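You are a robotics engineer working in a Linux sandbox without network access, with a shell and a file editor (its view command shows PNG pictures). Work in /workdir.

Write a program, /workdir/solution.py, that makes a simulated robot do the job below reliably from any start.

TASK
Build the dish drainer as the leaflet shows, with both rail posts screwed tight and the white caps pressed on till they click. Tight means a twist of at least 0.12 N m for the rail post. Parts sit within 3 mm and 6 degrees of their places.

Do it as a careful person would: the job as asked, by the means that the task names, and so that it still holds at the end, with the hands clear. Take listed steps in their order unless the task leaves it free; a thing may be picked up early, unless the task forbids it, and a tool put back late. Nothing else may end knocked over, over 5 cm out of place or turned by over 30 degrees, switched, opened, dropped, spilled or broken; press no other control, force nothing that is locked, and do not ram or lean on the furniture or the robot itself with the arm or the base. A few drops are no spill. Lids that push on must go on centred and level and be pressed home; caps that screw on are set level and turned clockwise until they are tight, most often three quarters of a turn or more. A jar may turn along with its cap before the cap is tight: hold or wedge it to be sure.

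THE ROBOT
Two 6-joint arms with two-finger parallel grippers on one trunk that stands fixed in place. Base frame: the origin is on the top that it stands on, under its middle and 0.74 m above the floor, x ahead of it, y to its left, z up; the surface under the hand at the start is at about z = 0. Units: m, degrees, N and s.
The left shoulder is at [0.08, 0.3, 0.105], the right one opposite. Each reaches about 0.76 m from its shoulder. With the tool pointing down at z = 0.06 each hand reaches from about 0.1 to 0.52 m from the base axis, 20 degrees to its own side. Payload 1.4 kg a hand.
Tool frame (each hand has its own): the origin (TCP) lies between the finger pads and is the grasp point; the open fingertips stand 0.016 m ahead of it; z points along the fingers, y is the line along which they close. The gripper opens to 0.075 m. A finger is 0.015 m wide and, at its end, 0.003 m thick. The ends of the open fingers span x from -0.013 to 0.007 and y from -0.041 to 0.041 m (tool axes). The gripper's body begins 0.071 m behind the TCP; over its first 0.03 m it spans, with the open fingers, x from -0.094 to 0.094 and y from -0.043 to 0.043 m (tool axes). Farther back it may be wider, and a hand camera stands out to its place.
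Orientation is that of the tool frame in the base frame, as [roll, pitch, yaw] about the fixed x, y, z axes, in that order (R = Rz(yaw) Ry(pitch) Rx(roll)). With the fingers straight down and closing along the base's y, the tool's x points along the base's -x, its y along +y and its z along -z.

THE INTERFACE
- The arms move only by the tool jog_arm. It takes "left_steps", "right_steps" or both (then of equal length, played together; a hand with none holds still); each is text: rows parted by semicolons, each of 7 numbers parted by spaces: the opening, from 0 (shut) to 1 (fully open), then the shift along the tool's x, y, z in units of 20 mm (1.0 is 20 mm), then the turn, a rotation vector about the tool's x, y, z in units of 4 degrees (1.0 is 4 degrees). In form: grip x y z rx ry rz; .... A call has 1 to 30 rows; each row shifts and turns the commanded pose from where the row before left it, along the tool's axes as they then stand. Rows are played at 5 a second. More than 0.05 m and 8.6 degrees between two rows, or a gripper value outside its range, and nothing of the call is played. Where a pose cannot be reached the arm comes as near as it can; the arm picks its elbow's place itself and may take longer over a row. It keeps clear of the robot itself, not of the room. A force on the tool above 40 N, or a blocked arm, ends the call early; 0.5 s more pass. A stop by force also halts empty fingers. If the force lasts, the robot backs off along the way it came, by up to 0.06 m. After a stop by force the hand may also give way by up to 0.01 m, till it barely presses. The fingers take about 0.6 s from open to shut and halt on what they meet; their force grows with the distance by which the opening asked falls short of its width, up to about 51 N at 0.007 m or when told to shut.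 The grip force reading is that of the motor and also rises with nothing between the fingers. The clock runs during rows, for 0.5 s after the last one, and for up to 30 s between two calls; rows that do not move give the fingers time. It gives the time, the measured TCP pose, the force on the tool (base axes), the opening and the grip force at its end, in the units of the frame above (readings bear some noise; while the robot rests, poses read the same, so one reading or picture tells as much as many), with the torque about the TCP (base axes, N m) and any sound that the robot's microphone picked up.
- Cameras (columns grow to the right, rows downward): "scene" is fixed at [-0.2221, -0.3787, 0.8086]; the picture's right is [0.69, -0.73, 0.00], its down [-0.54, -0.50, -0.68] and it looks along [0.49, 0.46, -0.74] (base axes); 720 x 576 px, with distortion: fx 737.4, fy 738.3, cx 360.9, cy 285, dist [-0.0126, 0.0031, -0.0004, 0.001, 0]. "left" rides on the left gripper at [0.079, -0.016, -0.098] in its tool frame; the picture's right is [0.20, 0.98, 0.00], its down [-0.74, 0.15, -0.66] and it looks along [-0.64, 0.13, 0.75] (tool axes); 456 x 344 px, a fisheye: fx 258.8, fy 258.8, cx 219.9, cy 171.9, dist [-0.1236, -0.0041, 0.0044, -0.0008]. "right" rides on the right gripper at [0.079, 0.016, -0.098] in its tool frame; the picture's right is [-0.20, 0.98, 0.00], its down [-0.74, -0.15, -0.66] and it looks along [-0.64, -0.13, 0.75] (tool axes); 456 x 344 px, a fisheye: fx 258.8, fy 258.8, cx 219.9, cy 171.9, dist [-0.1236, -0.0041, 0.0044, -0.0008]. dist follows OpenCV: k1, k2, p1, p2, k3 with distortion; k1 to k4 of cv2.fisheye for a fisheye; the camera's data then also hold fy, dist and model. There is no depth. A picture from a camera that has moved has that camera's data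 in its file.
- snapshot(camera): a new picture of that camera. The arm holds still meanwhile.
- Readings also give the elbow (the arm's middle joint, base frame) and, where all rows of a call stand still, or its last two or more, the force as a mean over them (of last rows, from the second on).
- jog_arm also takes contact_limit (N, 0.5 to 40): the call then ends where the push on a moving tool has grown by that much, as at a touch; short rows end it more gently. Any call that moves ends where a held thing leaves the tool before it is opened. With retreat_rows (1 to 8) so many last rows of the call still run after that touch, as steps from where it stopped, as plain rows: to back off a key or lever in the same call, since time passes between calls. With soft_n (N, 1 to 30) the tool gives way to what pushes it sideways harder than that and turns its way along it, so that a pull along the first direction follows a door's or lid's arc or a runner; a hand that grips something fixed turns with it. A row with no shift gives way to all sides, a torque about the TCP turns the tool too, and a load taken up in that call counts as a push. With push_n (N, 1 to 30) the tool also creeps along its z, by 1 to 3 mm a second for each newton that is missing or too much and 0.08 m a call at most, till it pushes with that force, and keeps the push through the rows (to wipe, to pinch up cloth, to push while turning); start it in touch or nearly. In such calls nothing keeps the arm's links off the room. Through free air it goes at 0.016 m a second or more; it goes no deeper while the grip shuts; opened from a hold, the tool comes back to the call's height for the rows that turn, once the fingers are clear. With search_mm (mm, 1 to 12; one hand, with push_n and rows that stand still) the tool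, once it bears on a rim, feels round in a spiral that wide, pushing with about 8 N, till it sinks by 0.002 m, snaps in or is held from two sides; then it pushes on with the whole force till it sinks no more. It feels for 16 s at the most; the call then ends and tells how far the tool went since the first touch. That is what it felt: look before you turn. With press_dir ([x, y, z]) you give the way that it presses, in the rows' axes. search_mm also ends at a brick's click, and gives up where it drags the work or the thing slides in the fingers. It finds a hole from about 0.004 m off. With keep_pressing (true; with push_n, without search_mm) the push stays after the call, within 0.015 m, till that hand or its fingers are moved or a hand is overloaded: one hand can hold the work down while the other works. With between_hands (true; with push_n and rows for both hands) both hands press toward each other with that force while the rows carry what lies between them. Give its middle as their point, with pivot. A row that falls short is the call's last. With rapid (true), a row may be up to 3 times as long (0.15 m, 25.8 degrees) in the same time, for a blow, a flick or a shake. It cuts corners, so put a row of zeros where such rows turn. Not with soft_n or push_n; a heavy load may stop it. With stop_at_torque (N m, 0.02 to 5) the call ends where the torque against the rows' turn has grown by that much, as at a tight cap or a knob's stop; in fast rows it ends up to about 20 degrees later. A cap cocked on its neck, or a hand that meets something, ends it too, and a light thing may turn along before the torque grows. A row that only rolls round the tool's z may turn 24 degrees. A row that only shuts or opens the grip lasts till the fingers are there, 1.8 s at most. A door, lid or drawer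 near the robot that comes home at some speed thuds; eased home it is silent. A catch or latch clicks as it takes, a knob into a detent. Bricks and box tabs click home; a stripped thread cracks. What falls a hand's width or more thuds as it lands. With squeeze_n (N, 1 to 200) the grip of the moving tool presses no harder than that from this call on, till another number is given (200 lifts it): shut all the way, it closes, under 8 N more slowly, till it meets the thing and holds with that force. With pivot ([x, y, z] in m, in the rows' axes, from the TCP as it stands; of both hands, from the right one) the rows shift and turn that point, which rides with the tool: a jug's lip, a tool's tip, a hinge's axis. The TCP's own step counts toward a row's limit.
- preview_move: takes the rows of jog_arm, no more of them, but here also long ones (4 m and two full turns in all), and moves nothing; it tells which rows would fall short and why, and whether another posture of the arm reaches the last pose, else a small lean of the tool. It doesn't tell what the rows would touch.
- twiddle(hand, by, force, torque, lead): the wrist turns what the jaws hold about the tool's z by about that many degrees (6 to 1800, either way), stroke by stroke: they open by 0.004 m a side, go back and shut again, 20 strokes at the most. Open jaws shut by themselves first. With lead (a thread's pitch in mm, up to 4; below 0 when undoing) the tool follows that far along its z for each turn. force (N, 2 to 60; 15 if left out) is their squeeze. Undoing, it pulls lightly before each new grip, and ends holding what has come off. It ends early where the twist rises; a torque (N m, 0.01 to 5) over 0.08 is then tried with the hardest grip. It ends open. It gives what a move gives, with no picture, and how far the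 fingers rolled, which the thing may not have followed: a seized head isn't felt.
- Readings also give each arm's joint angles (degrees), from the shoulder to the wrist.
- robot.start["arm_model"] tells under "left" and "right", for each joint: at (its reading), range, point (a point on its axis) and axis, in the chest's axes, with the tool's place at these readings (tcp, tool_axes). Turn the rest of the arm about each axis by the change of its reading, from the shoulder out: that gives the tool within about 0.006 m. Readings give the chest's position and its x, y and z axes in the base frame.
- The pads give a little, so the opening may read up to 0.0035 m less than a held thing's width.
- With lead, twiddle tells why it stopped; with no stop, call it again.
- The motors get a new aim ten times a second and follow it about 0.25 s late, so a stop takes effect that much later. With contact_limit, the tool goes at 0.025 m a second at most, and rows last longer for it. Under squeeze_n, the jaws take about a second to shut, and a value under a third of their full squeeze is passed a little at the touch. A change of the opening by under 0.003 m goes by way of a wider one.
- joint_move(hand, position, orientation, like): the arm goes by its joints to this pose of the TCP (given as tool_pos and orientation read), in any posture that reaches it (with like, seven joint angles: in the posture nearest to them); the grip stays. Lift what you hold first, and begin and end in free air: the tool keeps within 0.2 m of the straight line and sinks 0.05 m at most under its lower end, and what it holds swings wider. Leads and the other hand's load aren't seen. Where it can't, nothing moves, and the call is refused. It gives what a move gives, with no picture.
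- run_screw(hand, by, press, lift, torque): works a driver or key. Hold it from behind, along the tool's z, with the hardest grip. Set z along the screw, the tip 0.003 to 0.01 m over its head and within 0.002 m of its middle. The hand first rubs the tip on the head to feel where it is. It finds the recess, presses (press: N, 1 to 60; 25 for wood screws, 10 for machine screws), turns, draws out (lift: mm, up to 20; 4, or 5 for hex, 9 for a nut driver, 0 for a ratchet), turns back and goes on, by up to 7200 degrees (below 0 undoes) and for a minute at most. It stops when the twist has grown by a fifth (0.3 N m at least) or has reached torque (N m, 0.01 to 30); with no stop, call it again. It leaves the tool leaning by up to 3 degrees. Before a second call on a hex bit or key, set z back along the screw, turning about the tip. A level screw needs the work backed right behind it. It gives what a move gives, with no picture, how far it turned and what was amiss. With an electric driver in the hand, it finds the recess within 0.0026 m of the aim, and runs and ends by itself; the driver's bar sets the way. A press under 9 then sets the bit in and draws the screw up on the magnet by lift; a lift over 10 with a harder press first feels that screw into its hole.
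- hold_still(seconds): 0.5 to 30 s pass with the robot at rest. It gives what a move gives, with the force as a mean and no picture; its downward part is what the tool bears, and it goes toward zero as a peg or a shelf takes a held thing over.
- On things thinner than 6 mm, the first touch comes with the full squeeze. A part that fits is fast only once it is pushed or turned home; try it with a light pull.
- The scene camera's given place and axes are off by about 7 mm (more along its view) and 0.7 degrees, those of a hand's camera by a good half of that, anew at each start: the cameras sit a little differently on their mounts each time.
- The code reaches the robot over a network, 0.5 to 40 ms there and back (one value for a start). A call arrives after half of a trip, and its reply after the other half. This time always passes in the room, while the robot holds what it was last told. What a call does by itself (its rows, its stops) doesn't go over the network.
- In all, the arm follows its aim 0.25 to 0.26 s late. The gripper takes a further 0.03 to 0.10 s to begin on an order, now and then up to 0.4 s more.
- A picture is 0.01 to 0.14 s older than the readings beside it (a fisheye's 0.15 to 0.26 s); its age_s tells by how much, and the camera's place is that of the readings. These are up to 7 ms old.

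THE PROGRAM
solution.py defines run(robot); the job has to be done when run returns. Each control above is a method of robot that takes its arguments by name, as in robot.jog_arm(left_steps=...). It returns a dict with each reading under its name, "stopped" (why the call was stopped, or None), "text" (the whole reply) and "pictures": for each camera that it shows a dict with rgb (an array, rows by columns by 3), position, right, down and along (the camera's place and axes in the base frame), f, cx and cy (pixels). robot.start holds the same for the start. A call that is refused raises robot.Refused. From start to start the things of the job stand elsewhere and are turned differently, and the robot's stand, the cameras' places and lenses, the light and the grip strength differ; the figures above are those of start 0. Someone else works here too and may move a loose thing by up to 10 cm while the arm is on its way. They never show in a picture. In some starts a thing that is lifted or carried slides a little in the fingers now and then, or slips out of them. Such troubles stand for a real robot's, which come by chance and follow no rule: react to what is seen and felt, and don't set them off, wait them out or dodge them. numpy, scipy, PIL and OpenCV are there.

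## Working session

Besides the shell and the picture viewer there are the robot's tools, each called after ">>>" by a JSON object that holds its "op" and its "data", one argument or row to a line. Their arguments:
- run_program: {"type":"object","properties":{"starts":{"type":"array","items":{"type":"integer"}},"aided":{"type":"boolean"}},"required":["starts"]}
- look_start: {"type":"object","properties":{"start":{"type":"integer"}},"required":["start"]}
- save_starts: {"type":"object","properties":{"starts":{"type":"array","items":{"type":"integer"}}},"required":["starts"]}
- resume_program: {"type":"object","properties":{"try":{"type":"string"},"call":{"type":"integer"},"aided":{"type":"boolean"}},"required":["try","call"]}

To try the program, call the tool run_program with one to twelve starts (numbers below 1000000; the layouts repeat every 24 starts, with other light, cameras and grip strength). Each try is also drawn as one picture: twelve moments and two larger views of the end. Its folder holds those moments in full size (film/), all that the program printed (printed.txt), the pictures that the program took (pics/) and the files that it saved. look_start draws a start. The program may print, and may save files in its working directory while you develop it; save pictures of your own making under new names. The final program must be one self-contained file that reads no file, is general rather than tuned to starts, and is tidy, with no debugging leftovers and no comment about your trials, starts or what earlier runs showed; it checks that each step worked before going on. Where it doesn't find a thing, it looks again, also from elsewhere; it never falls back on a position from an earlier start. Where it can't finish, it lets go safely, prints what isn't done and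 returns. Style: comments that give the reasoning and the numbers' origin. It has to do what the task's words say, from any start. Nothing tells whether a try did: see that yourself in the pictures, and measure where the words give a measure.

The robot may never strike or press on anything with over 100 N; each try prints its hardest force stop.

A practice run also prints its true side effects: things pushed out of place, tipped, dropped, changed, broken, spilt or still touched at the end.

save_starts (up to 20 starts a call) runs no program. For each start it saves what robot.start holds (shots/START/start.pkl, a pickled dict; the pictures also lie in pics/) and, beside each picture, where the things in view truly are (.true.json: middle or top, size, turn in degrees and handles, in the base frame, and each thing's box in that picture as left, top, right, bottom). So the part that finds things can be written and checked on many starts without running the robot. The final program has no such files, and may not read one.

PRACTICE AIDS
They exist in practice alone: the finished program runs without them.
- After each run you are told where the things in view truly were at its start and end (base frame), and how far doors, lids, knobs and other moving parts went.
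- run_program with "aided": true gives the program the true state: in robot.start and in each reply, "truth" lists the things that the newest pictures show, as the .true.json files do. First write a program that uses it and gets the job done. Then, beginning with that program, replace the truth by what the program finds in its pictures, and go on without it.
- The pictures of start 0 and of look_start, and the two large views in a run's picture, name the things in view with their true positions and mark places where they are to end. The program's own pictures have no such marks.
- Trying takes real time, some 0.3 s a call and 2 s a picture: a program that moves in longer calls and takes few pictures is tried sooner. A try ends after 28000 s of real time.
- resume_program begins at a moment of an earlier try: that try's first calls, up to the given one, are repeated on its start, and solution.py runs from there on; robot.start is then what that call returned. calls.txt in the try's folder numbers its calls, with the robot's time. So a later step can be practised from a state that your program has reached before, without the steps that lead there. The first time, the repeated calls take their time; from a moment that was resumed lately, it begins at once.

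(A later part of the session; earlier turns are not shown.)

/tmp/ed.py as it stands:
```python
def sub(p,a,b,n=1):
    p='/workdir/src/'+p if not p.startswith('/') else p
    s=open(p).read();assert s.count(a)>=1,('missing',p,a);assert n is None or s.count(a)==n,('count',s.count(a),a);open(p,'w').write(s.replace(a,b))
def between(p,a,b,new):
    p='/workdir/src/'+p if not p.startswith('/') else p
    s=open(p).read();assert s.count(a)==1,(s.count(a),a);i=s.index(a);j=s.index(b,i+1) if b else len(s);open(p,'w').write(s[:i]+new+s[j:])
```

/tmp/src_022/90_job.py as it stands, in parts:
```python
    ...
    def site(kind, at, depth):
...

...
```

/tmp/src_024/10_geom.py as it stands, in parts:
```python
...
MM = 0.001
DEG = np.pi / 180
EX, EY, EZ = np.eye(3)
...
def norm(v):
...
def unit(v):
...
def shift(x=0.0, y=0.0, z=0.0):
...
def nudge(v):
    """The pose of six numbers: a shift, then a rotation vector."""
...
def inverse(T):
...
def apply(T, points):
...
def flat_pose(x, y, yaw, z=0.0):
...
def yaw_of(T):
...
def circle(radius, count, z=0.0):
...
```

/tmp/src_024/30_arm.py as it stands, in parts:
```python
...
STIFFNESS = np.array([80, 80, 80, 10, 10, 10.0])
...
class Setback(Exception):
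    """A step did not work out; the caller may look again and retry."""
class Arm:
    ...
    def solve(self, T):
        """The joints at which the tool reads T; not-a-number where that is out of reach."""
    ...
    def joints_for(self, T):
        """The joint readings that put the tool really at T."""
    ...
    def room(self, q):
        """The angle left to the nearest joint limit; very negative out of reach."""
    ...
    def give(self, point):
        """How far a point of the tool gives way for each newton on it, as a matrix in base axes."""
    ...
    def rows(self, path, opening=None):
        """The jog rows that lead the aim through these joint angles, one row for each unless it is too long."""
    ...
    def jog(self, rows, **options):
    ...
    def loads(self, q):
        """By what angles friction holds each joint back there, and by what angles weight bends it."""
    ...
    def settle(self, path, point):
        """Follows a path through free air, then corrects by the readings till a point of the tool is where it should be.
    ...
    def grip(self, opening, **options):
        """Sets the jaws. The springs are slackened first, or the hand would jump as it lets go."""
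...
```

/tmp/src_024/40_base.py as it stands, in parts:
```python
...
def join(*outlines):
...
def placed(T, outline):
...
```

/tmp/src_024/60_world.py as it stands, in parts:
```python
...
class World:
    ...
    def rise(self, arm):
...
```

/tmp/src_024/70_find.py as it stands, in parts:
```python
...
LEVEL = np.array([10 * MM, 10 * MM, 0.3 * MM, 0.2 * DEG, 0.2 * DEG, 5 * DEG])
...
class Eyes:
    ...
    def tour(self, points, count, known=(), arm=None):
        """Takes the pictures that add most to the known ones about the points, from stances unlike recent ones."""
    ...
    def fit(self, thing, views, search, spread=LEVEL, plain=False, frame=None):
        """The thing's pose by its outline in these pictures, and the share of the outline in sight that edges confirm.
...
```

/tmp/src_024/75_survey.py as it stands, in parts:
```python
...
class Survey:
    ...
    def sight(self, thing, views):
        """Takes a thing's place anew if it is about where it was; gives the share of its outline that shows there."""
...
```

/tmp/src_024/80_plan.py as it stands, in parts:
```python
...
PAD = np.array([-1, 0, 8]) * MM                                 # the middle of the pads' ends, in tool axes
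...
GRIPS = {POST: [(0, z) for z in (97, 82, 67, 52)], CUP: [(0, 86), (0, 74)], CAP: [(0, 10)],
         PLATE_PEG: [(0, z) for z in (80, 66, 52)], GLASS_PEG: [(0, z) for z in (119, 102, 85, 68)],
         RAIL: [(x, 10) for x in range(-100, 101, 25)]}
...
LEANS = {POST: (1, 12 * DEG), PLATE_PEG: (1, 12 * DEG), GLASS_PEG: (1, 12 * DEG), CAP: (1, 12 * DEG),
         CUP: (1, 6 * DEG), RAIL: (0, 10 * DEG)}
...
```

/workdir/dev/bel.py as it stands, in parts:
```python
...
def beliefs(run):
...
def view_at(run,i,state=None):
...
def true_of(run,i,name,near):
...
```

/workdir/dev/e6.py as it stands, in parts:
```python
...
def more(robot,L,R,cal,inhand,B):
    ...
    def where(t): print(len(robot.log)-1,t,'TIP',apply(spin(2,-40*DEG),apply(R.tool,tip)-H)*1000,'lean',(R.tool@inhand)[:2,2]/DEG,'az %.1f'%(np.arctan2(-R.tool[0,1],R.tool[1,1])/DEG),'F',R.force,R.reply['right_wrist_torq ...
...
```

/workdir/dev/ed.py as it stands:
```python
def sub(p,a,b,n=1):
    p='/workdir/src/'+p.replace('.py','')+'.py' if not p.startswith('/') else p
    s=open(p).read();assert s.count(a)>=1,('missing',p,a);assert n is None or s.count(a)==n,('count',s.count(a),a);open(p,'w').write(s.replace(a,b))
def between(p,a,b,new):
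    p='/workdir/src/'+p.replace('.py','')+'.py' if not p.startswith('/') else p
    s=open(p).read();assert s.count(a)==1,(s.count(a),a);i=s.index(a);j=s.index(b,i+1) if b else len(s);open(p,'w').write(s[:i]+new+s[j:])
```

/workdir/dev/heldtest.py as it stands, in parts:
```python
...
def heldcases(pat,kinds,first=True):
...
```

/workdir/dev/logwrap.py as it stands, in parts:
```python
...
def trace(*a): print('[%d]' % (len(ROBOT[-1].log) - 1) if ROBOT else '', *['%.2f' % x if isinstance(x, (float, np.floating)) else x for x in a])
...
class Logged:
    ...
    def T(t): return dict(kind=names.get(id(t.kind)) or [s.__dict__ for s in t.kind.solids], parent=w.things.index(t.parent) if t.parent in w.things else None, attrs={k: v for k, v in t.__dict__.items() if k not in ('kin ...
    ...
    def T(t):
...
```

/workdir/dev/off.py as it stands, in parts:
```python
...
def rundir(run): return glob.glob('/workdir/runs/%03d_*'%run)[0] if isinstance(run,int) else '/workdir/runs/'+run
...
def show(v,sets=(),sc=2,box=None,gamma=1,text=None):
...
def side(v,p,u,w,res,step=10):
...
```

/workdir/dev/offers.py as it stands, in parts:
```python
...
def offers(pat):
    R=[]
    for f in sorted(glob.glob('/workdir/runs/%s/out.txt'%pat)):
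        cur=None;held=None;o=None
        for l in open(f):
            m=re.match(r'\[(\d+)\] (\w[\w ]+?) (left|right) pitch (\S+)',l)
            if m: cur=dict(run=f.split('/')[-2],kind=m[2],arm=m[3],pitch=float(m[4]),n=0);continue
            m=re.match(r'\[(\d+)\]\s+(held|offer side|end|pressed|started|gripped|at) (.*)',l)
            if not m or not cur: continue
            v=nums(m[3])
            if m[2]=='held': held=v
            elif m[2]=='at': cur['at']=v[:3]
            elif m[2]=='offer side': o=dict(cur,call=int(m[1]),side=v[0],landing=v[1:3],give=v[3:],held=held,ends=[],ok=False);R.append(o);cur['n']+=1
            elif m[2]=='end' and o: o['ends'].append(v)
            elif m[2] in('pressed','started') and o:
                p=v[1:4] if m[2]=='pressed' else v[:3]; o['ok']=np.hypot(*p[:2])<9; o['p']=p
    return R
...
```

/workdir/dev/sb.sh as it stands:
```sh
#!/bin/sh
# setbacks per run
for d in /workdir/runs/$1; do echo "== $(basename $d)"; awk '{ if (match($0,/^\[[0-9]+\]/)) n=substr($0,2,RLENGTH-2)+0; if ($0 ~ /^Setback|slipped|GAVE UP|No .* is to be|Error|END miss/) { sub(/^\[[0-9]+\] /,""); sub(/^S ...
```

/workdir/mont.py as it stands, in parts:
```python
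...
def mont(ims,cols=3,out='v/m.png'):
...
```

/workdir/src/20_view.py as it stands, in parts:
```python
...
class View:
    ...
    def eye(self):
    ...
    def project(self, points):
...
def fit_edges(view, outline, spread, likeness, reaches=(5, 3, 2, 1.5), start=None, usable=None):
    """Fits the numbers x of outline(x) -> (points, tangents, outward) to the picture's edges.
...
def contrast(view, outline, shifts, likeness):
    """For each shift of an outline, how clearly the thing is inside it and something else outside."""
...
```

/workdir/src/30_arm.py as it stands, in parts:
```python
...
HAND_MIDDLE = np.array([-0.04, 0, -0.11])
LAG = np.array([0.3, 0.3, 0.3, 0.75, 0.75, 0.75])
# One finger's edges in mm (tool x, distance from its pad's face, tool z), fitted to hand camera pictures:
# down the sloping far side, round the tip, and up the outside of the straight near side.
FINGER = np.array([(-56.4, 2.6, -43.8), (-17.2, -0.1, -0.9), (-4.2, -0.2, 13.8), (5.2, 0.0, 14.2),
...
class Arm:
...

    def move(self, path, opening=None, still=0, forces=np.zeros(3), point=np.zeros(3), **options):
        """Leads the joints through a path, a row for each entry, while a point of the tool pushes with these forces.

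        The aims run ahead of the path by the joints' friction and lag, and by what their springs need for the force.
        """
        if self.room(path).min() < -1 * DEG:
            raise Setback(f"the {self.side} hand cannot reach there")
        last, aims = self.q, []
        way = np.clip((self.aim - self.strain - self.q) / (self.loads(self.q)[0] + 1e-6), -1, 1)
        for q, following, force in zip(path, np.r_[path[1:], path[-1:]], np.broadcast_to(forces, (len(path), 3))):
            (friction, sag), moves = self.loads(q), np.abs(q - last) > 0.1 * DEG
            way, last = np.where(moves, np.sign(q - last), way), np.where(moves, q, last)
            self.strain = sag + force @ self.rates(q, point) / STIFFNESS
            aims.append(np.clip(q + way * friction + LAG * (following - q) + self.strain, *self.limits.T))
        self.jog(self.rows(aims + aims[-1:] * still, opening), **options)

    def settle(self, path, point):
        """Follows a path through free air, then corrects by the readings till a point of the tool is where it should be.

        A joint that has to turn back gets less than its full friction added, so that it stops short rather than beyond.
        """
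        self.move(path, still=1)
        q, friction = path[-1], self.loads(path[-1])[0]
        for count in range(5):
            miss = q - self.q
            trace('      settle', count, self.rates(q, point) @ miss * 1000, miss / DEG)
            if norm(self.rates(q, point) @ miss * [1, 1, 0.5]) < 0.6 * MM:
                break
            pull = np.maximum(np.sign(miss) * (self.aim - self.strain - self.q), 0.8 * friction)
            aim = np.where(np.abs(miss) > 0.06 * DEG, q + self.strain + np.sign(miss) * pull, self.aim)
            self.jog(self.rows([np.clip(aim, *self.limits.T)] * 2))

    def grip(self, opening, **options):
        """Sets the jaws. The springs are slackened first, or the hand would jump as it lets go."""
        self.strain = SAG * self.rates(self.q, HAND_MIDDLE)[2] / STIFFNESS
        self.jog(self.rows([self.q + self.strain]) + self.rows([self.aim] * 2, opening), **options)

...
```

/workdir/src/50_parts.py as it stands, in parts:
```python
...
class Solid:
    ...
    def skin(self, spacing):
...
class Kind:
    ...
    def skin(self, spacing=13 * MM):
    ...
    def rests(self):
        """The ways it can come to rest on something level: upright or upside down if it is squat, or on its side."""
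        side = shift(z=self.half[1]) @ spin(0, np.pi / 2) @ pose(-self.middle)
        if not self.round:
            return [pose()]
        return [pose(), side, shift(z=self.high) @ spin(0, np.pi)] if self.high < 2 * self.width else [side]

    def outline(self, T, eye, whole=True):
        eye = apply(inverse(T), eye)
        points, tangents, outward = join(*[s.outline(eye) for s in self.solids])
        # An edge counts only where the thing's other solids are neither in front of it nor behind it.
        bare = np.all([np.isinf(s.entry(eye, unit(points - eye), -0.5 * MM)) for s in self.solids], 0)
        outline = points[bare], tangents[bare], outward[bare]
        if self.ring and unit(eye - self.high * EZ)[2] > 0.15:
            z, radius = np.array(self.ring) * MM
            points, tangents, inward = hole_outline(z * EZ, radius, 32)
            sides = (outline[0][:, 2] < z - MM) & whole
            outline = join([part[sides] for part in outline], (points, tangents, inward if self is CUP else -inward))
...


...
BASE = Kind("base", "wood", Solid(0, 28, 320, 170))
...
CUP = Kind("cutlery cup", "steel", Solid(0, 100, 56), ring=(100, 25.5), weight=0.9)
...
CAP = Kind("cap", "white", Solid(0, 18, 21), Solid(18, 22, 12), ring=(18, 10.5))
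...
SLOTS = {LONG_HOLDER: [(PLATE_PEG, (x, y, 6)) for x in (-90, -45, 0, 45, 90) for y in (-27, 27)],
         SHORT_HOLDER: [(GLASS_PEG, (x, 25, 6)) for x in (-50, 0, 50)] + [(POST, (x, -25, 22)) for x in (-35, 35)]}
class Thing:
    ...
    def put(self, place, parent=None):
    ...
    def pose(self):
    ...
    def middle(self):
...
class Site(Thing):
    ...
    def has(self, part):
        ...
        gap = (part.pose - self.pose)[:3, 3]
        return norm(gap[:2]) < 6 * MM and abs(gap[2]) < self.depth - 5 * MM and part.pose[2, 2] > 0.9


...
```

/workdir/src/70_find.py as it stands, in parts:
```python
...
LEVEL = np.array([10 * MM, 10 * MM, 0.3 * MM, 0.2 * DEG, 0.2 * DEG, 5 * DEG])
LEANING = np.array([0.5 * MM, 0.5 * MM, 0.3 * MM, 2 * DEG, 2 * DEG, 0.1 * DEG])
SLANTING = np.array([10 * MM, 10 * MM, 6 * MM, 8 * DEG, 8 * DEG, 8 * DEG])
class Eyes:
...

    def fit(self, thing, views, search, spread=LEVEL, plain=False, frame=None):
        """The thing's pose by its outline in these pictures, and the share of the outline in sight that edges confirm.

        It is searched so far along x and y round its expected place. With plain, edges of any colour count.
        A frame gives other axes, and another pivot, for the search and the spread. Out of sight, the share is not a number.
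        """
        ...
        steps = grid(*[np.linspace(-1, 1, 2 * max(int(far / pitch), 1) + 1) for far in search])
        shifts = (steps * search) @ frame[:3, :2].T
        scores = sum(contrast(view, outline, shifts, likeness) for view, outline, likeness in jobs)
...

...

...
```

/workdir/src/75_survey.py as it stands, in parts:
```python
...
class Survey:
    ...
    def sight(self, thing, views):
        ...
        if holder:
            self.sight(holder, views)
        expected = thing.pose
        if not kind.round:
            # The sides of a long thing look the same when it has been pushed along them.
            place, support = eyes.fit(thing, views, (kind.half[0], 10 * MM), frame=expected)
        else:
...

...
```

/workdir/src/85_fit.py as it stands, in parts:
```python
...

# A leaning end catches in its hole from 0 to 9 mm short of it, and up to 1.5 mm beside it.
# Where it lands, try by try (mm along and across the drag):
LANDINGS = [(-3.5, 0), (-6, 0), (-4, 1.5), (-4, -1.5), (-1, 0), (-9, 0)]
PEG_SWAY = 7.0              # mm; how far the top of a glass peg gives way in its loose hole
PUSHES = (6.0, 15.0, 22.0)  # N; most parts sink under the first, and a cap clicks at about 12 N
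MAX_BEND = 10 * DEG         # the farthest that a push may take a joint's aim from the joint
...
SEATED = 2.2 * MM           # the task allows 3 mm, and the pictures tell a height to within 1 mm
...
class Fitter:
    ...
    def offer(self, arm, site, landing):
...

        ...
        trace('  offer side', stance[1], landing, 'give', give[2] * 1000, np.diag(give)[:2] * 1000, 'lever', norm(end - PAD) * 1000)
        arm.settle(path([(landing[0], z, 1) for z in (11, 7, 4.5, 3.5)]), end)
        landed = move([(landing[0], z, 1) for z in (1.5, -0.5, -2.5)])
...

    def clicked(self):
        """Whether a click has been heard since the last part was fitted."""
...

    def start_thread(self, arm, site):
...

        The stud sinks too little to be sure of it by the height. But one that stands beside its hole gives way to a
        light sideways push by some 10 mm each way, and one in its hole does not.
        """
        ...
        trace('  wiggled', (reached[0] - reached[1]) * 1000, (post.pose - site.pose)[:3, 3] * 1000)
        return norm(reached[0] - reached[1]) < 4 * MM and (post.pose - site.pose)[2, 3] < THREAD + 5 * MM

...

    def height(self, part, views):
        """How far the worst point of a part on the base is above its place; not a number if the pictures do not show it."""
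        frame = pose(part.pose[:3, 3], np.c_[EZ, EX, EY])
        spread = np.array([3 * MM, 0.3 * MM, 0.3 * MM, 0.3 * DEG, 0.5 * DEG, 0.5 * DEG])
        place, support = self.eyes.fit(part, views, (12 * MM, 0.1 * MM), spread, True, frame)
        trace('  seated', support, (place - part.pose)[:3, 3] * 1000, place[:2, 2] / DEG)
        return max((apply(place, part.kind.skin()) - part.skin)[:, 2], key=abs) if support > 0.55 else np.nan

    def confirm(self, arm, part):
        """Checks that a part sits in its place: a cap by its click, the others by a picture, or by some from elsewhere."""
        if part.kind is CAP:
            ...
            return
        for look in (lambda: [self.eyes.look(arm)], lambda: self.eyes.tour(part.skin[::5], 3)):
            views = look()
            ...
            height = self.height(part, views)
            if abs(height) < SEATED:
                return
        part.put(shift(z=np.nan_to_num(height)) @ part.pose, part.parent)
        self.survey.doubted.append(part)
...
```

View /workdir/v/m.png

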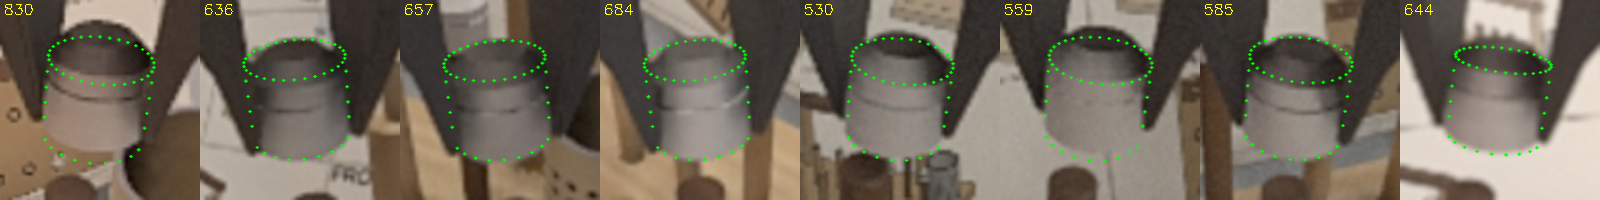

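```bash
cd /workdir && cat > /tmp/e.py <<'E'
exec(open('/workdir/dev/ed.py').read())
sub('50_parts','if self.ring and unit(eye - self.high * EZ)[2] > 0.15:','if self.ring and unit(eye - self.high * EZ)[2] > 0.15 and not (whole and self is CAP):')
# arm
sub('30_arm','''        if self.room(path).min() < -1 * DEG:
            raise Setback(f"the {self.side} hand cannot reach there")
        last, aims = self.q, []
''','''        path, last, aims = self.within_limits(path, point), self.q, []
''')
sub('30_arm','''    def move(self, path''','''    def within_limits(self, path, point):
        """Where a path passes the wrist's limits a little, the hand stays askew, with a point of the tool in place."""
        if self.room(path).min() < -8 * DEG:
            raise Setback(f"the {self.side} hand cannot reach there")
        kept = np.clip(path, *(self.limits + [DEG, -DEG]).T)
        for k in np.flatnonzero((kept != path).any(1)):
            rates = self.rates(kept[k], point)
            kept[k, :3] += np.linalg.pinv(rates[:, :3], 0.1) @ rates @ (path[k] - kept[k])
        return kept

    def move(self, path''')
between('30_arm','    def settle','    def grip(','''    def settle(self, path, point):
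        """Follows a path through free air, then corrects by the readings till a point of the tool is where it should be.

        A joint that has to turn back gets less than its full friction added, so that it stops short rather than beyond.
        """
        self.move(path, still=1, point=point)
        q, friction = self.within_limits(path, point)[-1], self.loads(path[-1])[0]
        for count in range(3):
            miss = q - self.q
            trace('      settle', count, self.rates(q, point) @ miss * 1000, miss / DEG)
            if norm(self.rates(q, point) @ miss * [1, 1, 0.3]) < 0.8 * MM:
                break
            pull = np.maximum(np.sign(miss) * (self.aim - self.strain - self.q), TURN_BACK * friction)
            aim = np.where(np.abs(miss) > 0.08 * DEG, q + self.strain + np.sign(miss) * pull, self.aim)
            self.jog(self.rows([np.clip(aim, *self.limits.T)] * 2))

''')
sub('30_arm','''LAG = np.array([0.3, 0.3, 0.3, 0.75, 0.75, 0.75])
''','''LAG = np.array([0.3, 0.3, 0.3, 0.75, 0.75, 0.75])
TURN_BACK = np.array([0.35, 0.9, 0.9, 0.8, 0.8, 0.8])      # the share of its friction at which a joint turns back
''')
# fit
between('85_fit','# A leaning end catches','PEG_SWAY','''# A leaning end catches in its hole from 0 to 10 mm short of it, and up to 2 mm beside it.
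# Where it lands, try by try (mm along and across the drag):
LANDINGS = [(-5, 0), (-8, 0), (-6, 1.5), (-6, -1.5), (-2, 0), (-11, 0)]
PAD_TORQUE = 0.125          # N m; half of what turns a part between the pads
''')
between('85_fit','''        arm.settle(path([(landing[0], z, 1)''','    def clicked','''        arm.settle(path([(landing[0], z, 1) for z in (11, 8, 6, 5)]), end)
        landed = move([(landing[0], z, 1) for z in (3, 1, -0.5, -2)])
        # The soft wrist turns a push along the drag into a rise; the downward force has to outweigh that.
        ways = np.linspace(min(landed[0], -2), 4 + sway, 5 + int((max(-landed[0], 0) + sway) / 2))[1:]
        pull = np.clip(PAD_TORQUE / norm(end - PAD), 1.3, 2.0)
        drag = pull * np.minimum(0.5 + 0.25 * np.arange(len(ways)), 1)
        down = np.clip((drag * give[2, 0] + 3.5 * MM) / give[2, 2], 1.1 * pull, 6)
        steer = np.clip((landing[1] - landed[1]) / max(-landed[0], 3), -0.4, 0.4)
        across = steer * drag + 0.3 * (-1) ** np.arange(len(ways))
        dragged = move([(way, landed[2] - 1, 1) for way in ways], np.c_[drag, across, -down], 1)
        if dragged[0] > 9 + 1.5 * sway and dragged[2] > landed[2] - 2:
            return False
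        depth, lean = landed[2] - np.arange(3, 10), np.maximum(np.linspace(0.8, -0.4, 7), 0)
        wiggle = np.c_[[0.8, 0.8, 0.8, 0.6, 0.4, 0, 0], [0.4, -0.4] * 3 + [0]] * pull
        stood = move(np.c_[(1 + sway) * (lean > 0.1), depth, lean], np.c_[wiggle, np.full(7, -max(down[-1], 2 * pull))])
        # Even beside its hole, the end's middle comes down by the height of its low edge.
        sunk = max(landed[2], -0.5) - stood[2] - kind.half[1] * LEANS[kind][1] / MM
        return sunk > 3.5 and (kind is CUP or norm(stood[:2]) < 14)

    def press(self, arm, site):
        """Pushes the started part home along its axis, so that the loose base is not shoved; tells whether it is in."""
        part, kind = arm.held, arm.held.kind
        point = apply(part.local, kind.low * EZ)
        start, rounds = apply(arm.pose, point), np.r_[circle(1, 3), -circle(1, 3), np.zeros((3, 3))]

        def height():
            return (part.pose - site.pose)[2, 3]

        for count, push in enumerate(PUSHES):
            # A cap takes its swaying peg back upright. The others go straight down from where their hole has led them.
            end = apply(arm.pose, point)
            home = np.r_[site.pose[:2, 3] if kind is CAP else end[:2], end[2] - max(height(), MM)]
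            ends = end + np.outer([0.4, 0.7] + [1] * 7, home - end)
            # A little sideways force that goes round, and then some rocking, frees a part that has jammed askew.
            turns = Rotation.from_rotvec(np.cross(part.pose[:3, 2], EZ) + 2 * DEG * count * rounds).as_matrix()
            push = min(push, MAX_BEND / np.abs(arm.rates(arm.q, point)[2] / STIFFNESS).max())
            forces = np.outer(np.r_[np.linspace(4, push, 4), push, push, push, push / 2], -EZ) + rounds
            path = arm.joints_for(pose(ends, turns) @ pose(-end) @ arm.pose)
            arm.move(np.r_[path, path[-1:]], forces=np.r_[forces, [-2 * EZ]], point=point)
            trace('  pressed', push, (part.pose - site.pose)[:3, 3] * 1000, part.pose[:2, 2] / DEG, arm.force, self.clicked())
            if kind is not CAP and norm((apply(arm.pose, point) - start)[:2]) > 12 * MM + norm((start - site.pose[:3, 3])[:2]):
                return False
            if self.clicked() if kind is CAP else abs(height()) < 2.5 * MM:
                return True
            if height() < (-7 if kind is CAP else 0) * MM:
                break
        return abs(height()) < 7 * MM

''')
sub('85_fit','norm(reached[0] - reached[1]) < 4 * MM','norm(reached[0] - reached[1]) < 6.5 * MM')
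sub('85_fit','''But one that stands beside its hole gives way to a
        light sideways push by some 10 mm each way, and one in its hole does not.''','''But light pushes from side to side move one that
        stands beside its hole by 9 mm or more, and one in its hole by half of that at most.''')
between('85_fit','    def height(self, part','    def confirm','''    def height(self, part, views):
        """How far the worst point of a part on the base is above its place; not a number if the pictures do not show it."""
        frame = pose(part.pose[:3, 3], np.c_[EZ, EX, EY])
        spread = np.array([6 * MM, 0.3 * MM, 0.3 * MM, 0.3 * DEG, DEG, DEG])
        place, support = self.eyes.fit(part, views, (7 * MM, 0.1 * MM), spread, True, frame, 6 * MM)
        trace('  seated', support, (place - part.pose)[:3, 3] * 1000, place[:2, 2] / DEG)
        return (apply(place, part.kind.skin()) - part.skin)[:, 2].max() if support > 0.55 else np.nan

''')
sub('85_fit','if abs(height) < SEATED:','if -2 * SEATED < height < SEATED:')
sub('50_parts','return norm(gap[:2]) < 6 * MM and abs','return norm(gap[:2]) < (18 if self.kind is CAP else 8) * MM and abs')
# general fit
sub('70_find','def fit(self, thing, views, search, spread=LEVEL, plain=False, frame=None):','def fit(self, thing, views, search, spread=LEVEL, plain=False, frame=None, ahead=0.0):')
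sub('70_find','''        It is searched so far along x and y round its expected place. With plain, edges of any colour count.
        A frame gives other axes, and another pivot, for the search and the spread. Out of sight, the share is not a number.''','''        It is searched so far along x and y round its expected place, or round a point ahead of that along x.
        A frame gives other axes, and another pivot, for the search and the spread. With plain, edges of any colour count.
        Out of sight, the share is not a number.''')
between('70_find','''        shifts = (steps * search) @ frame[:3, :2].T''',None,'''        shifts = steps * search + [ahead, 0]
        scores = sum(contrast(view, outline, shifts @ frame[:3, :2].T, likeness) for view, outline, likeness in jobs)
        start = np.r_[shifts[(scores - 0.15 * np.abs(scores) * norm(shifts / search)).argmax()], np.zeros(4)]

        def moved(x):
            return frame @ nudge(x) @ inverse(frame)

        # Each picture's own pose is good to a millimetre or two, which limits its say among several. A single
        # picture is the hand's own, and then the thing is wanted where that hand will find it.
        doubt = np.array([1.2 * MM] * 3 + [0.4 * DEG] * 3)
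        loose = norm(np.c_[spread, doubt, start / 3])
        weights, total, confirmed = np.diag(np.hypot(spread, start / 3) ** -2), 0, 0
        for view, outline, likeness in jobs:
            x, information, hits = fit_edges(view, lambda y: placed(moved(y), outline), loose, likeness, start=start)
            weight = np.linalg.solve(np.eye(6) + information * doubt ** 2, information) * (hits.sum() / (len(hits) + 3)) ** 2
            weights, total, confirmed = weights + weight, total + weight @ x, confirmed + hits.sum()
        if len(jobs) > 1:
            x = np.linalg.solve(weights, total)
        return moved(x) @ T, confirmed / (3 + sum(len(job[1][0]) for job in jobs))
''')
sub('70_find','''LEANING = np.array([0.5 * MM, 0.5 * MM, 0.3 * MM, 2 * DEG, 2 * DEG, 0.1 * DEG])''','''STANDING = np.array([MM, MM, 0.3 * MM, 0.7 * DEG, 0.7 * DEG, 0.1 * DEG])''')
between('75_survey','''        expected = thing.pose
''','''        trace('  sight\'''','''        expected = thing.pose
        if not kind.round:
            # The sides of a long thing look the same when it has been pushed along them.
            place, support = eyes.fit(thing, views, (kind.half[0], 10 * MM), frame=expected)
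        elif holder:
            # The holes are wider than the pegs, which may stand upright in them or lean by about 8 degrees.
            fits, upright = [eyes.fit(thing, views, 4 * MM, STANDING)], flat_pose(*expected[:2, 3], yaw_of(expected), expected[2, 3])
            for lean in np.r_[[np.zeros(3)], circle(4 * DEG, 6), circle(8 * DEG, 12)] if fits[0][1] < 0.85 else []:
                thing.put(upright @ nudge(np.r_[0, 0, 0, lean]), holder)
                fits.append(eyes.fit(thing, views, 2 * MM, STANDING))
            place, support = max(fits, key=lambda fit: np.nan_to_num(fit[1]) + 0.12 * (fit is fits[0]))
        else:
            place, support = eyes.fit(thing, views, 10 * MM)
''')
E
python3 /tmp/e.py; cat > /tmp/a.py <<'E'
exec(open('/workdir/dev/heldtest.py').read())
D=[];f=lambda v:' '.join('%.1f'%x for x in v)
for o in offers('024_*'):
    if o['n'] or not('peg' in o['kind'] or 'cup' in o['kind']) or 'at' not in o: continue
    run,i=o['run'],o['call'];log,B,_=beliefs(run);k=[j for j,t in enumerate(B[i]['things']) if isinstance(t[3],str)][0]
    s=max(j for j in range(i) if log[j][0]=='snapshot')
    tb=[t for q in range(i,0,-1) if isinstance(log[q][2],dict) for t in log[q][2].get('truth',[]) if 'base' in t['name']][0];bm=apply([t[1] for t in B[i]['things'] if t[0]=='BASE'][0],BASE.middle)
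    job,v=view_at(run,s,s-1);p=job.world.things[k];tp=true_of(run,s,p.kind.name,p.middle)
    if not tp: continue
    err=lambda T:np.r_[((np.array(tp['centre'])-tb['centre'])-(apply(T,p.kind.middle)-bm))@np.array([unit((p.middle-v.eye)*[1,1,0]),EZ]).T*1000,tp['tilt']-np.arccos(T[2,2])/DEG]
    row=[err(p.pose),err(B[s]['things'][k][1])];sup=job.survey.sight(p,[v]);row.append(err(p.pose));D.append(row)
    if abs(row[2][0])>3.3 or abs(row[2][2])>3 or sup<.55 or tp['tilt']>3: print(run[9:],s,o['kind'][:5],int(o['pitch']),tp['tilt'],'%.2f'%sup,*[f(r)+' |' for r in row])
D=np.array(D);print(np.median(D,0),np.sqrt((np.clip(D,-10,10)**2).mean(0)))
E
time python3 /tmp/a.py
```

```text
0 345 plate 18 0 0.72 -1.8 6.3 -0.0 | -8.4 6.3 -0.0 | -5.5 4.7 -0.9 |
0 540 plate 34 0 0.92 -2.8 0.5 -0.0 | -5.6 0.5 -0.0 | -3.6 -0.7 -0.2 |
0 617 plate 42 0 0.89 -2.7 0.5 -0.0 | -5.2 0.4 -0.0 | -4.8 0.2 -0.2 |
0 698 plate 50 0 0.89 -6.6 0.5 -0.0 | -6.4 0.4 -0.0 | -5.6 -0.1 -0.2 |
0 764 glass 26 0 0.93 -5.2 0.6 -0.1 | -4.8 0.7 -0.1 | -5.9 1.5 -0.2 |
17 157 cutle 26 0 0.88 0.3 -0.0 -0.0 | -2.3 -0.1 -0.1 | -5.0 0.3 -0.5 |
17 185 plate 26 0 0.76 -5.3 0.5 -0.0 | -5.5 0.5 -0.0 | -4.8 -0.1 -0.3 |
17 205 plate 26 0 0.66 -3.4 0.5 -0.0 | -3.5 0.5 -0.1 | -4.5 0.9 -0.3 |
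17 273 plate 26 0 0.68 -5.5 0.3 -0.1 | -3.9 0.3 -1.9 | -3.6 0.4 -0.3 |
17 311 plate 42 0 0.92 -1.9 2.8 -0.0 | -8.3 2.7 -0.0 | -4.0 1.2 -0.3 |
17 393 plate 26 7 0.53 -10.8 0.3 6.9 | -3.2 0.7 -0.4 | 1.4 -0.0 6.6 |
17 417 plate 26 7 0.71 -5.9 0.2 6.9 | -3.3 0.6 0.7 | -4.8 1.4 -0.2 |
17 476 plate 26 8 0.92 -8.7 0.2 7.9 | -3.9 0.7 0.7 | -4.5 1.2 0.7 |
17 583 glass 18 0 0.80 2.1 0.4 -0.0 | 4.0 0.5 -0.0 | 3.4 1.2 -0.2 |
17 603 glass 18 0 0.93 3.8 0.5 -0.0 | 4.6 0.5 -0.0 | 4.4 0.8 -0.2 |
22 104 cutle 18 0 0.79 -7.9 0.0 -0.0 | -6.7 0.1 -0.0 | -7.7 1.6 -0.2 |
22 132 plate 26 0 0.61 6.0 0.5 -0.0 | 6.1 0.5 -0.0 | 5.7 0.6 -0.1 |
22 179 plate 18 0 0.87 2.6 0.4 -0.0 | 5.7 0.4 -0.0 | 5.5 0.3 -0.1 |
22 205 plate 18 0 0.66 5.0 0.5 -0.0 | 4.4 0.5 -0.0 | 4.4 0.4 -0.1 |
22 230 plate 10 0 0.87 4.7 0.4 -0.0 | 5.8 0.4 -0.0 | 5.3 0.7 -0.2 |
22 257 plate 34 0 0.74 4.6 0.5 -0.0 | 3.2 0.4 -0.0 | 3.6 0.0 -0.3 |
22 281 plate 34 0 0.89 2.8 0.4 -0.0 | 3.9 0.4 -0.0 | 4.4 0.2 -0.0 |
22 308 plate 26 0 0.89 2.9 0.5 -0.0 | 4.9 0.5 -0.1 | 4.9 0.4 -0.4 |
22 471 glass 42 0 0.89 -5.1 0.6 -0.0 | -6.2 0.6 -0.1 | -6.3 0.7 -0.3 |
22 498 glass 34 0 0.90 -4.8 0.6 -0.0 | -4.3 0.6 -0.1 | -4.2 0.6 -0.1 |
23 110 cutle 42 0 0.55 -11.1 -0.0 -0.1 | -7.7 -0.2 -0.0 | -4.3 -1.4 -0.5 |
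23 448 glass 26 8 0.78 5.0 -0.5 8.0 | 2.4 -0.1 1.5 | -1.9 1.4 -0.6 |
9 495 plate 18 10 0.76 0.0 0.9 2.3 | -3.8 0.8 3.5 | 0.5 0.8 1.4 |
9 559 plate 42 0 0.89 -4.2 0.4 -0.1 | -3.1 0.4 -0.1 | -3.5 0.6 -0.1 |
9 743 glass 18 6 0.70 1.5 0.8 0.4 | 2.0 0.8 0.4 | 1.6 1.2 0.4 |
9 767 glass 26 0 0.72 0.6 0.5 -0.1 | -1.1 0.7 -4.6 | 5.1 1.1 -0.4 |
[[-0.51  0.45 -0.03]
 [-0.11  0.45 -0.05]
 [-0.3   0.57 -0.23]] [[3.77 0.88 1.76]
 [3.63 0.88 0.87]
 [3.21 0.95 0.8 ]]
real	0m13.550s
user	0m15.618s
sys	0m0.899s
```

```bash
cd /workdir && cat > /tmp/a.py <<'E'
exec(open('/workdir/dev/heldtest.py').read())
D=[];f=lambda v:' '.join('%.1f'%x for x in v)
for o,job,v,p,before,err in heldcases('024_*',('peg','cup')):
    if 'at' not in o: continue
    p.local=before;e0=err()
    run,i=o['run'],o['call'];log,B,_=beliefs(run);k=[j for j,t in enumerate(B[i]['things']) if isinstance(t[3],str)][0]
    s=max(j for j in range(i) if log[j][0]=='snapshot')
    job,v=view_at(run,s,s-1);p=job.world.things[k];tp=true_of(run,s,p.kind.name,p.middle);ray=unit((p.middle-v.eye)*[1,1,0]);old=apply(B[s]['things'][k][1],p.kind.middle)
    e1=e0[0]-(p.middle-old)@ray*1000;sup=job.survey.sight(p,[v]);e2=e0[0]-(p.middle-old)@ray*1000;D.append((e1,e0[0],e2))
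    if abs(e2+1.2)>2.5 or sup<.55: print(run[9:],s,o['kind'][:5],int(o['pitch']),tp and tp['tilt'],'%.0f'%(np.arccos(p.pose[2,2])/DEG),'%.2f'%sup,f(D[-1]))
D=np.array(D);print(np.nanmedian(D,0),np.nanstd(np.clip(D,-10,10),0))
E
python3 /tmp/a.py
```

```text
0 345 plate 18 0 1 0.72 -2.6 -9.2 -6.3
0 414 plate 34 0 0 0.89 -3.7 -3.1 -3.8
0 514 plate 10 0 0 0.71 -0.2 1.6 1.5
0 540 plate 34 0 0 0.92 -3.9 -6.6 -4.6
0 617 plate 42 0 0 0.89 -3.1 -5.6 -5.1
0 698 plate 50 0 0 0.89 -6.2 -6.0 -5.0
0 739 glass 26 0 0 0.88 -3.6 -2.0 -3.9
17 311 plate 42 0 0 0.92 -2.1 -8.5 -4.2
17 393 plate 26 7 0 0.53 -10.6 -3.0 1.7
17 527 plate 26 0 0 0.92 0.5 0.8 1.3
17 583 glass 18 0 0 0.80 0.2 2.1 1.5
22 156 plate 26 0 0 0.74 -2.1 -3.2 -4.4
22 442 glass 42 0 0 0.77 -3.1 1.0 4.2
23 110 cutle 42 0 1 0.55 -10.1 -6.6 -3.2
23 319 plate 18 0 0 0.71 0.4 0.7 1.3
23 343 plate 18 0 0 0.68 1.3 2.3 1.9
3 226 plate 42 0 0 0.92 1.1 2.4 2.1
3 316 plate 34 0 0 0.87 0.3 1.3 1.5
3 339 plate 2 0 0 0.92 2.9 2.9 2.9
9 335 cutle 18 0 0 0.64 -3.2 -3.3 -4.2
9 743 glass 18 6 6 0.70 1.6 2.2 1.8
9 767 glass 26 0 0 0.72 -1.3 -3.0 3.1
[-1.28 -1.02 -1.08] [2.62 2.48 2.03]
```

```bash
cd /workdir && cat > /tmp/e.py <<'E'
exec(open('/workdir/dev/ed.py').read())
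sub('75_survey','''            self.sight(holder, views)
        expected = thing.pose
''','''            self.sight(holder, views)
        if kind in SLOTS:
            thing.put(flat_pose(*thing.pose[:2, 3], yaw_of(thing.pose)))
        expected = thing.pose
''')
E
python3 /tmp/e.py; cat > /tmp/a.py <<'E'
exec(open('/workdir/dev/heldtest.py').read())
D=[];f=lambda v:' '.join('%.1f'%x for x in v);ims=[]
for run in sorted(os.path.basename(d) for d in glob.glob('/workdir/runs/024_*')):
  for m in re.finditer(r'\[(\d+)\]\s+seated (\S+)',open(rundir(run)+'/out.txt').read()):
    i=int(m[1]);job,v=view_at(run,i,i-1);p=min([t for t in job.world.things if t.kind in GRIPS],key=lambda t:norm(t.pose[:3,3]-job.site[:3,3]));job.survey.sight(p.parent,[v]);tp=true_of(run,i,p.kind.name,p.middle)
    P=p.pose;row=[tp['centre'][2]-p.middle[2] if tp else np.nan]
    for d in (0,4,10): p.put(shift(z=-d*MM)@P,p.parent);row.append(job.fitter.height(p,[v]))
    row=np.array(row)*1000;D.append(row)
    if not(abs(row[1])<2 and row[2]>2.2 and row[3]>2.2):
        print(run[9:],i,p.kind.name,tp and tp['tilt'],f(row));c=v.project(apply(P,p.kind.high*EZ));ims.append(show(v,[v.project(p.kind.outline(P,v.eye)[0])],2,(*(c-[40,70]),*(c+[40,30])),.7,text=i))
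D=np.array(D);print(len(D),np.nanmedian(D,0));mont(ims,10)
E
python3 /tmp/a.py
```

```text
0 300 plate peg 0 0.5 -1.8 -0.2 2.1
0 332 plate peg 0 0.5 -2.1 0.1 4.2
0 370 plate peg 0 18.5 13.9 nan nan
0 378 plate peg 0 18.5 -0.7 1.7 -2.7
17 297 plate peg 0 0.5 0.8 0.3 0.4
17 442 plate peg 0 0.5 7.7 4.8 10.8
17 450 plate peg 0 0.5 -0.6 2.5 -6.4
22 331 plate peg 0 0.5 3.9 4.3 10.2
22 339 plate peg 0 0.5 -2.2 0.9 5.6
22 364 plate peg 0 0.5 -0.0 -0.4 -0.0
22 466 glass peg 0 0.5 -0.0 -0.0 -0.0
23 140 cutlery cup 89 -4.0 nan nan nan
23 148 cutlery cup 89 -4.0 nan nan 10.2
23 508 glass peg 0 0.5 -0.4 -0.5 -0.5
23 516 glass peg 0 0.5 -1.5 0.1 2.7
23 602 glass peg 90 -43.5 nan nan nan
23 610 glass peg 90 -43.5 nan nan nan
3 410 glass peg 0 0.5 0.3 4.2 nan
92 [ 0.5   0.34  4.29 10.3 ]
```

View /workdir/v/m.png

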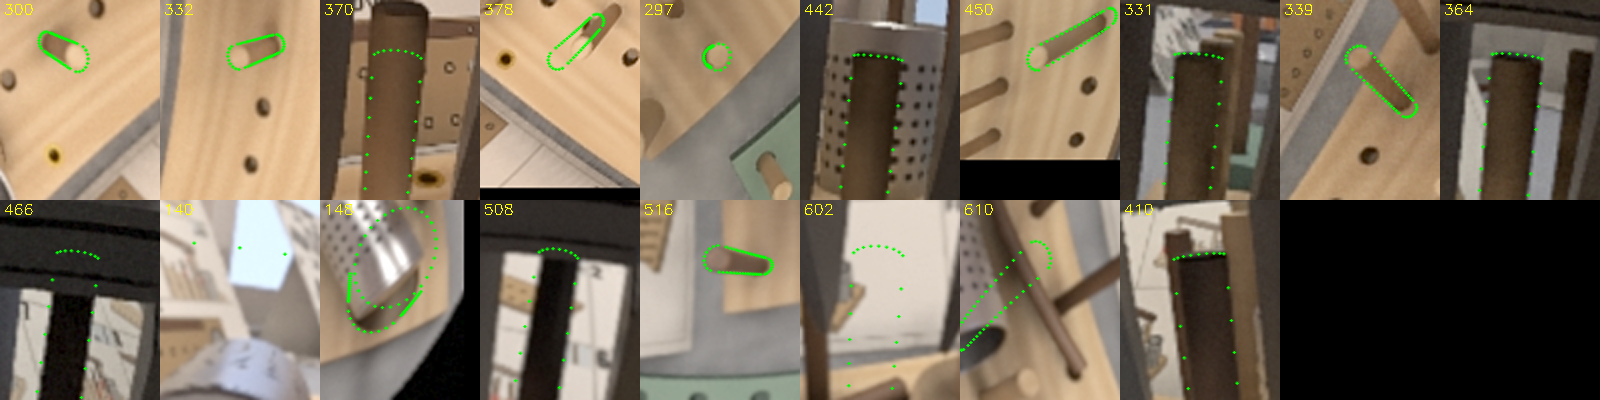

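```bash
cd /workdir && cat > /tmp/e.py <<'E'
exec(open('/workdir/dev/ed.py').read())
between('85_fit','''        for look in (lambda: [self.eyes.look(arm)]''','''        part.put(shift(z=np.nan_to_num(height))''','''        views = [self.eyes.look(arm)]
        self.world.rise(arm)
        for look in (lambda: [self.eyes.look(arm)], lambda: self.eyes.tour(part.skin[::5], 3)):
            views += look()
            self.survey.sight(part.parent, views[-3:])
            height = self.height(part, views)
            if -2 * SEATED < height < SEATED:
                return
''')
sub('85_fit','a cap by its click, the others by a picture, or by some from elsewhere.','a cap by its click, the others by two pictures, or by more.')
sub('50_parts','if self.high < 2 * self.width else [side]','if self.high < 2 * self.width else [side, pose()]')
sub('50_parts','"""The ways it can come to rest on something level: upright or upside down if it is squat, or on its side."""','"""The ways it can come to rest on something level, the steadiest first."""')
E
python3 /tmp/e.py; dev/sb.sh '024_start9' 12;  dev/sb.sh '024_start0' 12; grep -h "rail post.* pitch" runs/024_*/out.txt | tr -s ' ' | cut -c1-110 | head -30; grep -h "no plan" runs/024_*/out.txt | uniq | cut -c1-150
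```

```text
== 024_start9
 holder of the posts does not show where it was. 155
 rail post does not go into its place. 247
 there is no free way for the left hand. 325,325,325
 GAVE UP rail post 325
 plate peg does not show where it was. 483
 left arm was held up (out of reach). 693
 right hand cannot reach there. 814
 there is no free way for the right hand. 815,816,816
 GAVE UP cap 816
 cap does not show where it was. 846
== 024_start0
 rail post does not go into its place. 141,216
 rail post does not show where it was. 220
 no grasp brings the rail post to its place. 241
 GAVE UP rail post 241
 no grasp brings the rail post to its place. 242,242,242,242
 GAVE UP rail post 242
 plate peg is not seen to sit in its place. 300,332,378
 plate peg is not between the fingers. 398
 GAVE UP plate peg 398
 plate peg does not show where it was. 725
 no grasp brings the plate peg to its place. 735,735,735
 GAVE UP plate peg 735
[49] rail post left pitch 42.00 cost 6.63 [ 338.64 -185.63 79.5 ] to [450.38 216.1 85.5 ] t 94.10
[142] rail post left pitch 50.00 cost 7.25 [ 404.81 -208.45 79.46] to [450.38 216.1 85.5 ] t 261.40
[217] rail post left pitch 66.00 cost 8.61 [128.94 109.71 11. ] to [450.38 216.1 85.5 ] t 377.40
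[46] rail post right pitch 58.00 cost 5.88 [ 392.73 -216.75 79.57] to [423.76 215.63 85.5 ] t 96.90
[49] rail post right pitch 58.00 cost 5.29 [ 381.71 -216.18 79.58] to [423.76 215.63 85.5 ] t 110.30
[62] rail post right pitch 58.00 cost 6.70 [ 394.12 -216.48 79.59] to [423.76 215.63 85.5 ] t 140.10
[106] rail post right pitch 26.00 cost 3.18 [ 464.3 -206.62 79.56] to [429.85 15.1 85.5 ] t 208.20
[122] rail post right pitch 24.60 cost 5.48 [421.95 3.72 96.91] to [ 395.01 -216.51 79.59] t 238.50
[133] rail post right pitch 26.00 cost 3.46 [ 393.86 -214.12 79.6 ] to [427.27 7.74 85.5 ] t 256.30
[47] rail post right pitch 26.00 cost 2.95 [ 329.25 -240.5 79.5 ] to [311.4 98.18 85.5 ] t 103.10
[75] rail post right pitch 26.00 cost 2.29 [ 397.85 -251.89 79.5 ] to [ 303.62 -101.4 85.5 ] t 153.20
[47] rail post right pitch 42.00 cost 3.78 [ 274.51 -189.3 79.51] to [291.55 181.87 85.5 ] t 108.60
[73] rail post right pitch 26.00 cost 2.28 [ 344.05 -205.2 79.51] to [292.78 -18.28 85.5 ] t 159.50
[48] rail post left pitch 34.00 cost 2.83 [ 290.02 -160.25 79.6 ] to [446.8 242.75 85.5 ] t 79.30
[75] rail post right pitch 34.00 cost 3.80 [ 356.15 -176.21 79.55] to [447.65 43.7 85.5 ] t 111.60
[47] rail post left pitch 42.00 cost 5.95 [ 342.18 -163.89 79.53] to [438.82 242.44 85.5 ] t 80.90
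[166] rail post left pitch 45.34 cost 4.18 [274.45 293. 316.17] to [438.82 242.44 85.5 ] t 277.60
[248] rail post left pitch 42.00 cost 5.84 [ 397.09 -158.92 79.45] to [438.82 242.44 85.5 ] t 424.10
[308] rail post left pitch 58.00 cost 8.74 [75.42 66.01 11. ] to [430.57 54.35 85.5 ] t 521.20
[313] rail post left pitch 66.00 cost 10.15 [67.79 73.12 11. ] to [430.57 54.35 85.5 ] t 534.10
[325] rail post left pitch 65.83 cost 4.48 [67.89 72.24 31.12] to [430.57 54.35 85.5 ] t 551.10
[325] rail post left pitch 65.83 cost 4.48 [67.89 72.24 31.12] to [430.57 54.35 85.5 ] t 551.10
[241] no plan [inf, inf, inf, inf] [0.2, 7.1]
[242] no plan [inf, inf, inf, inf] [0.4, 0.5]
[735] no plan [inf, inf, inf, inf, inf, inf, inf, inf] [0.5, 2.9]
[814] no plan [inf, 0.0, inf, 1.5] [0.1, 0.2]
[814] no plan [inf, 0.0, inf, 1.5] [0.3, 0.2]
[443] no plan [inf, inf, inf, inf, inf, inf, inf, inf] [0.6, 1.7]
[445] no plan [inf, inf, inf, inf, inf, inf, inf, inf] [0.2, 1.0]
```

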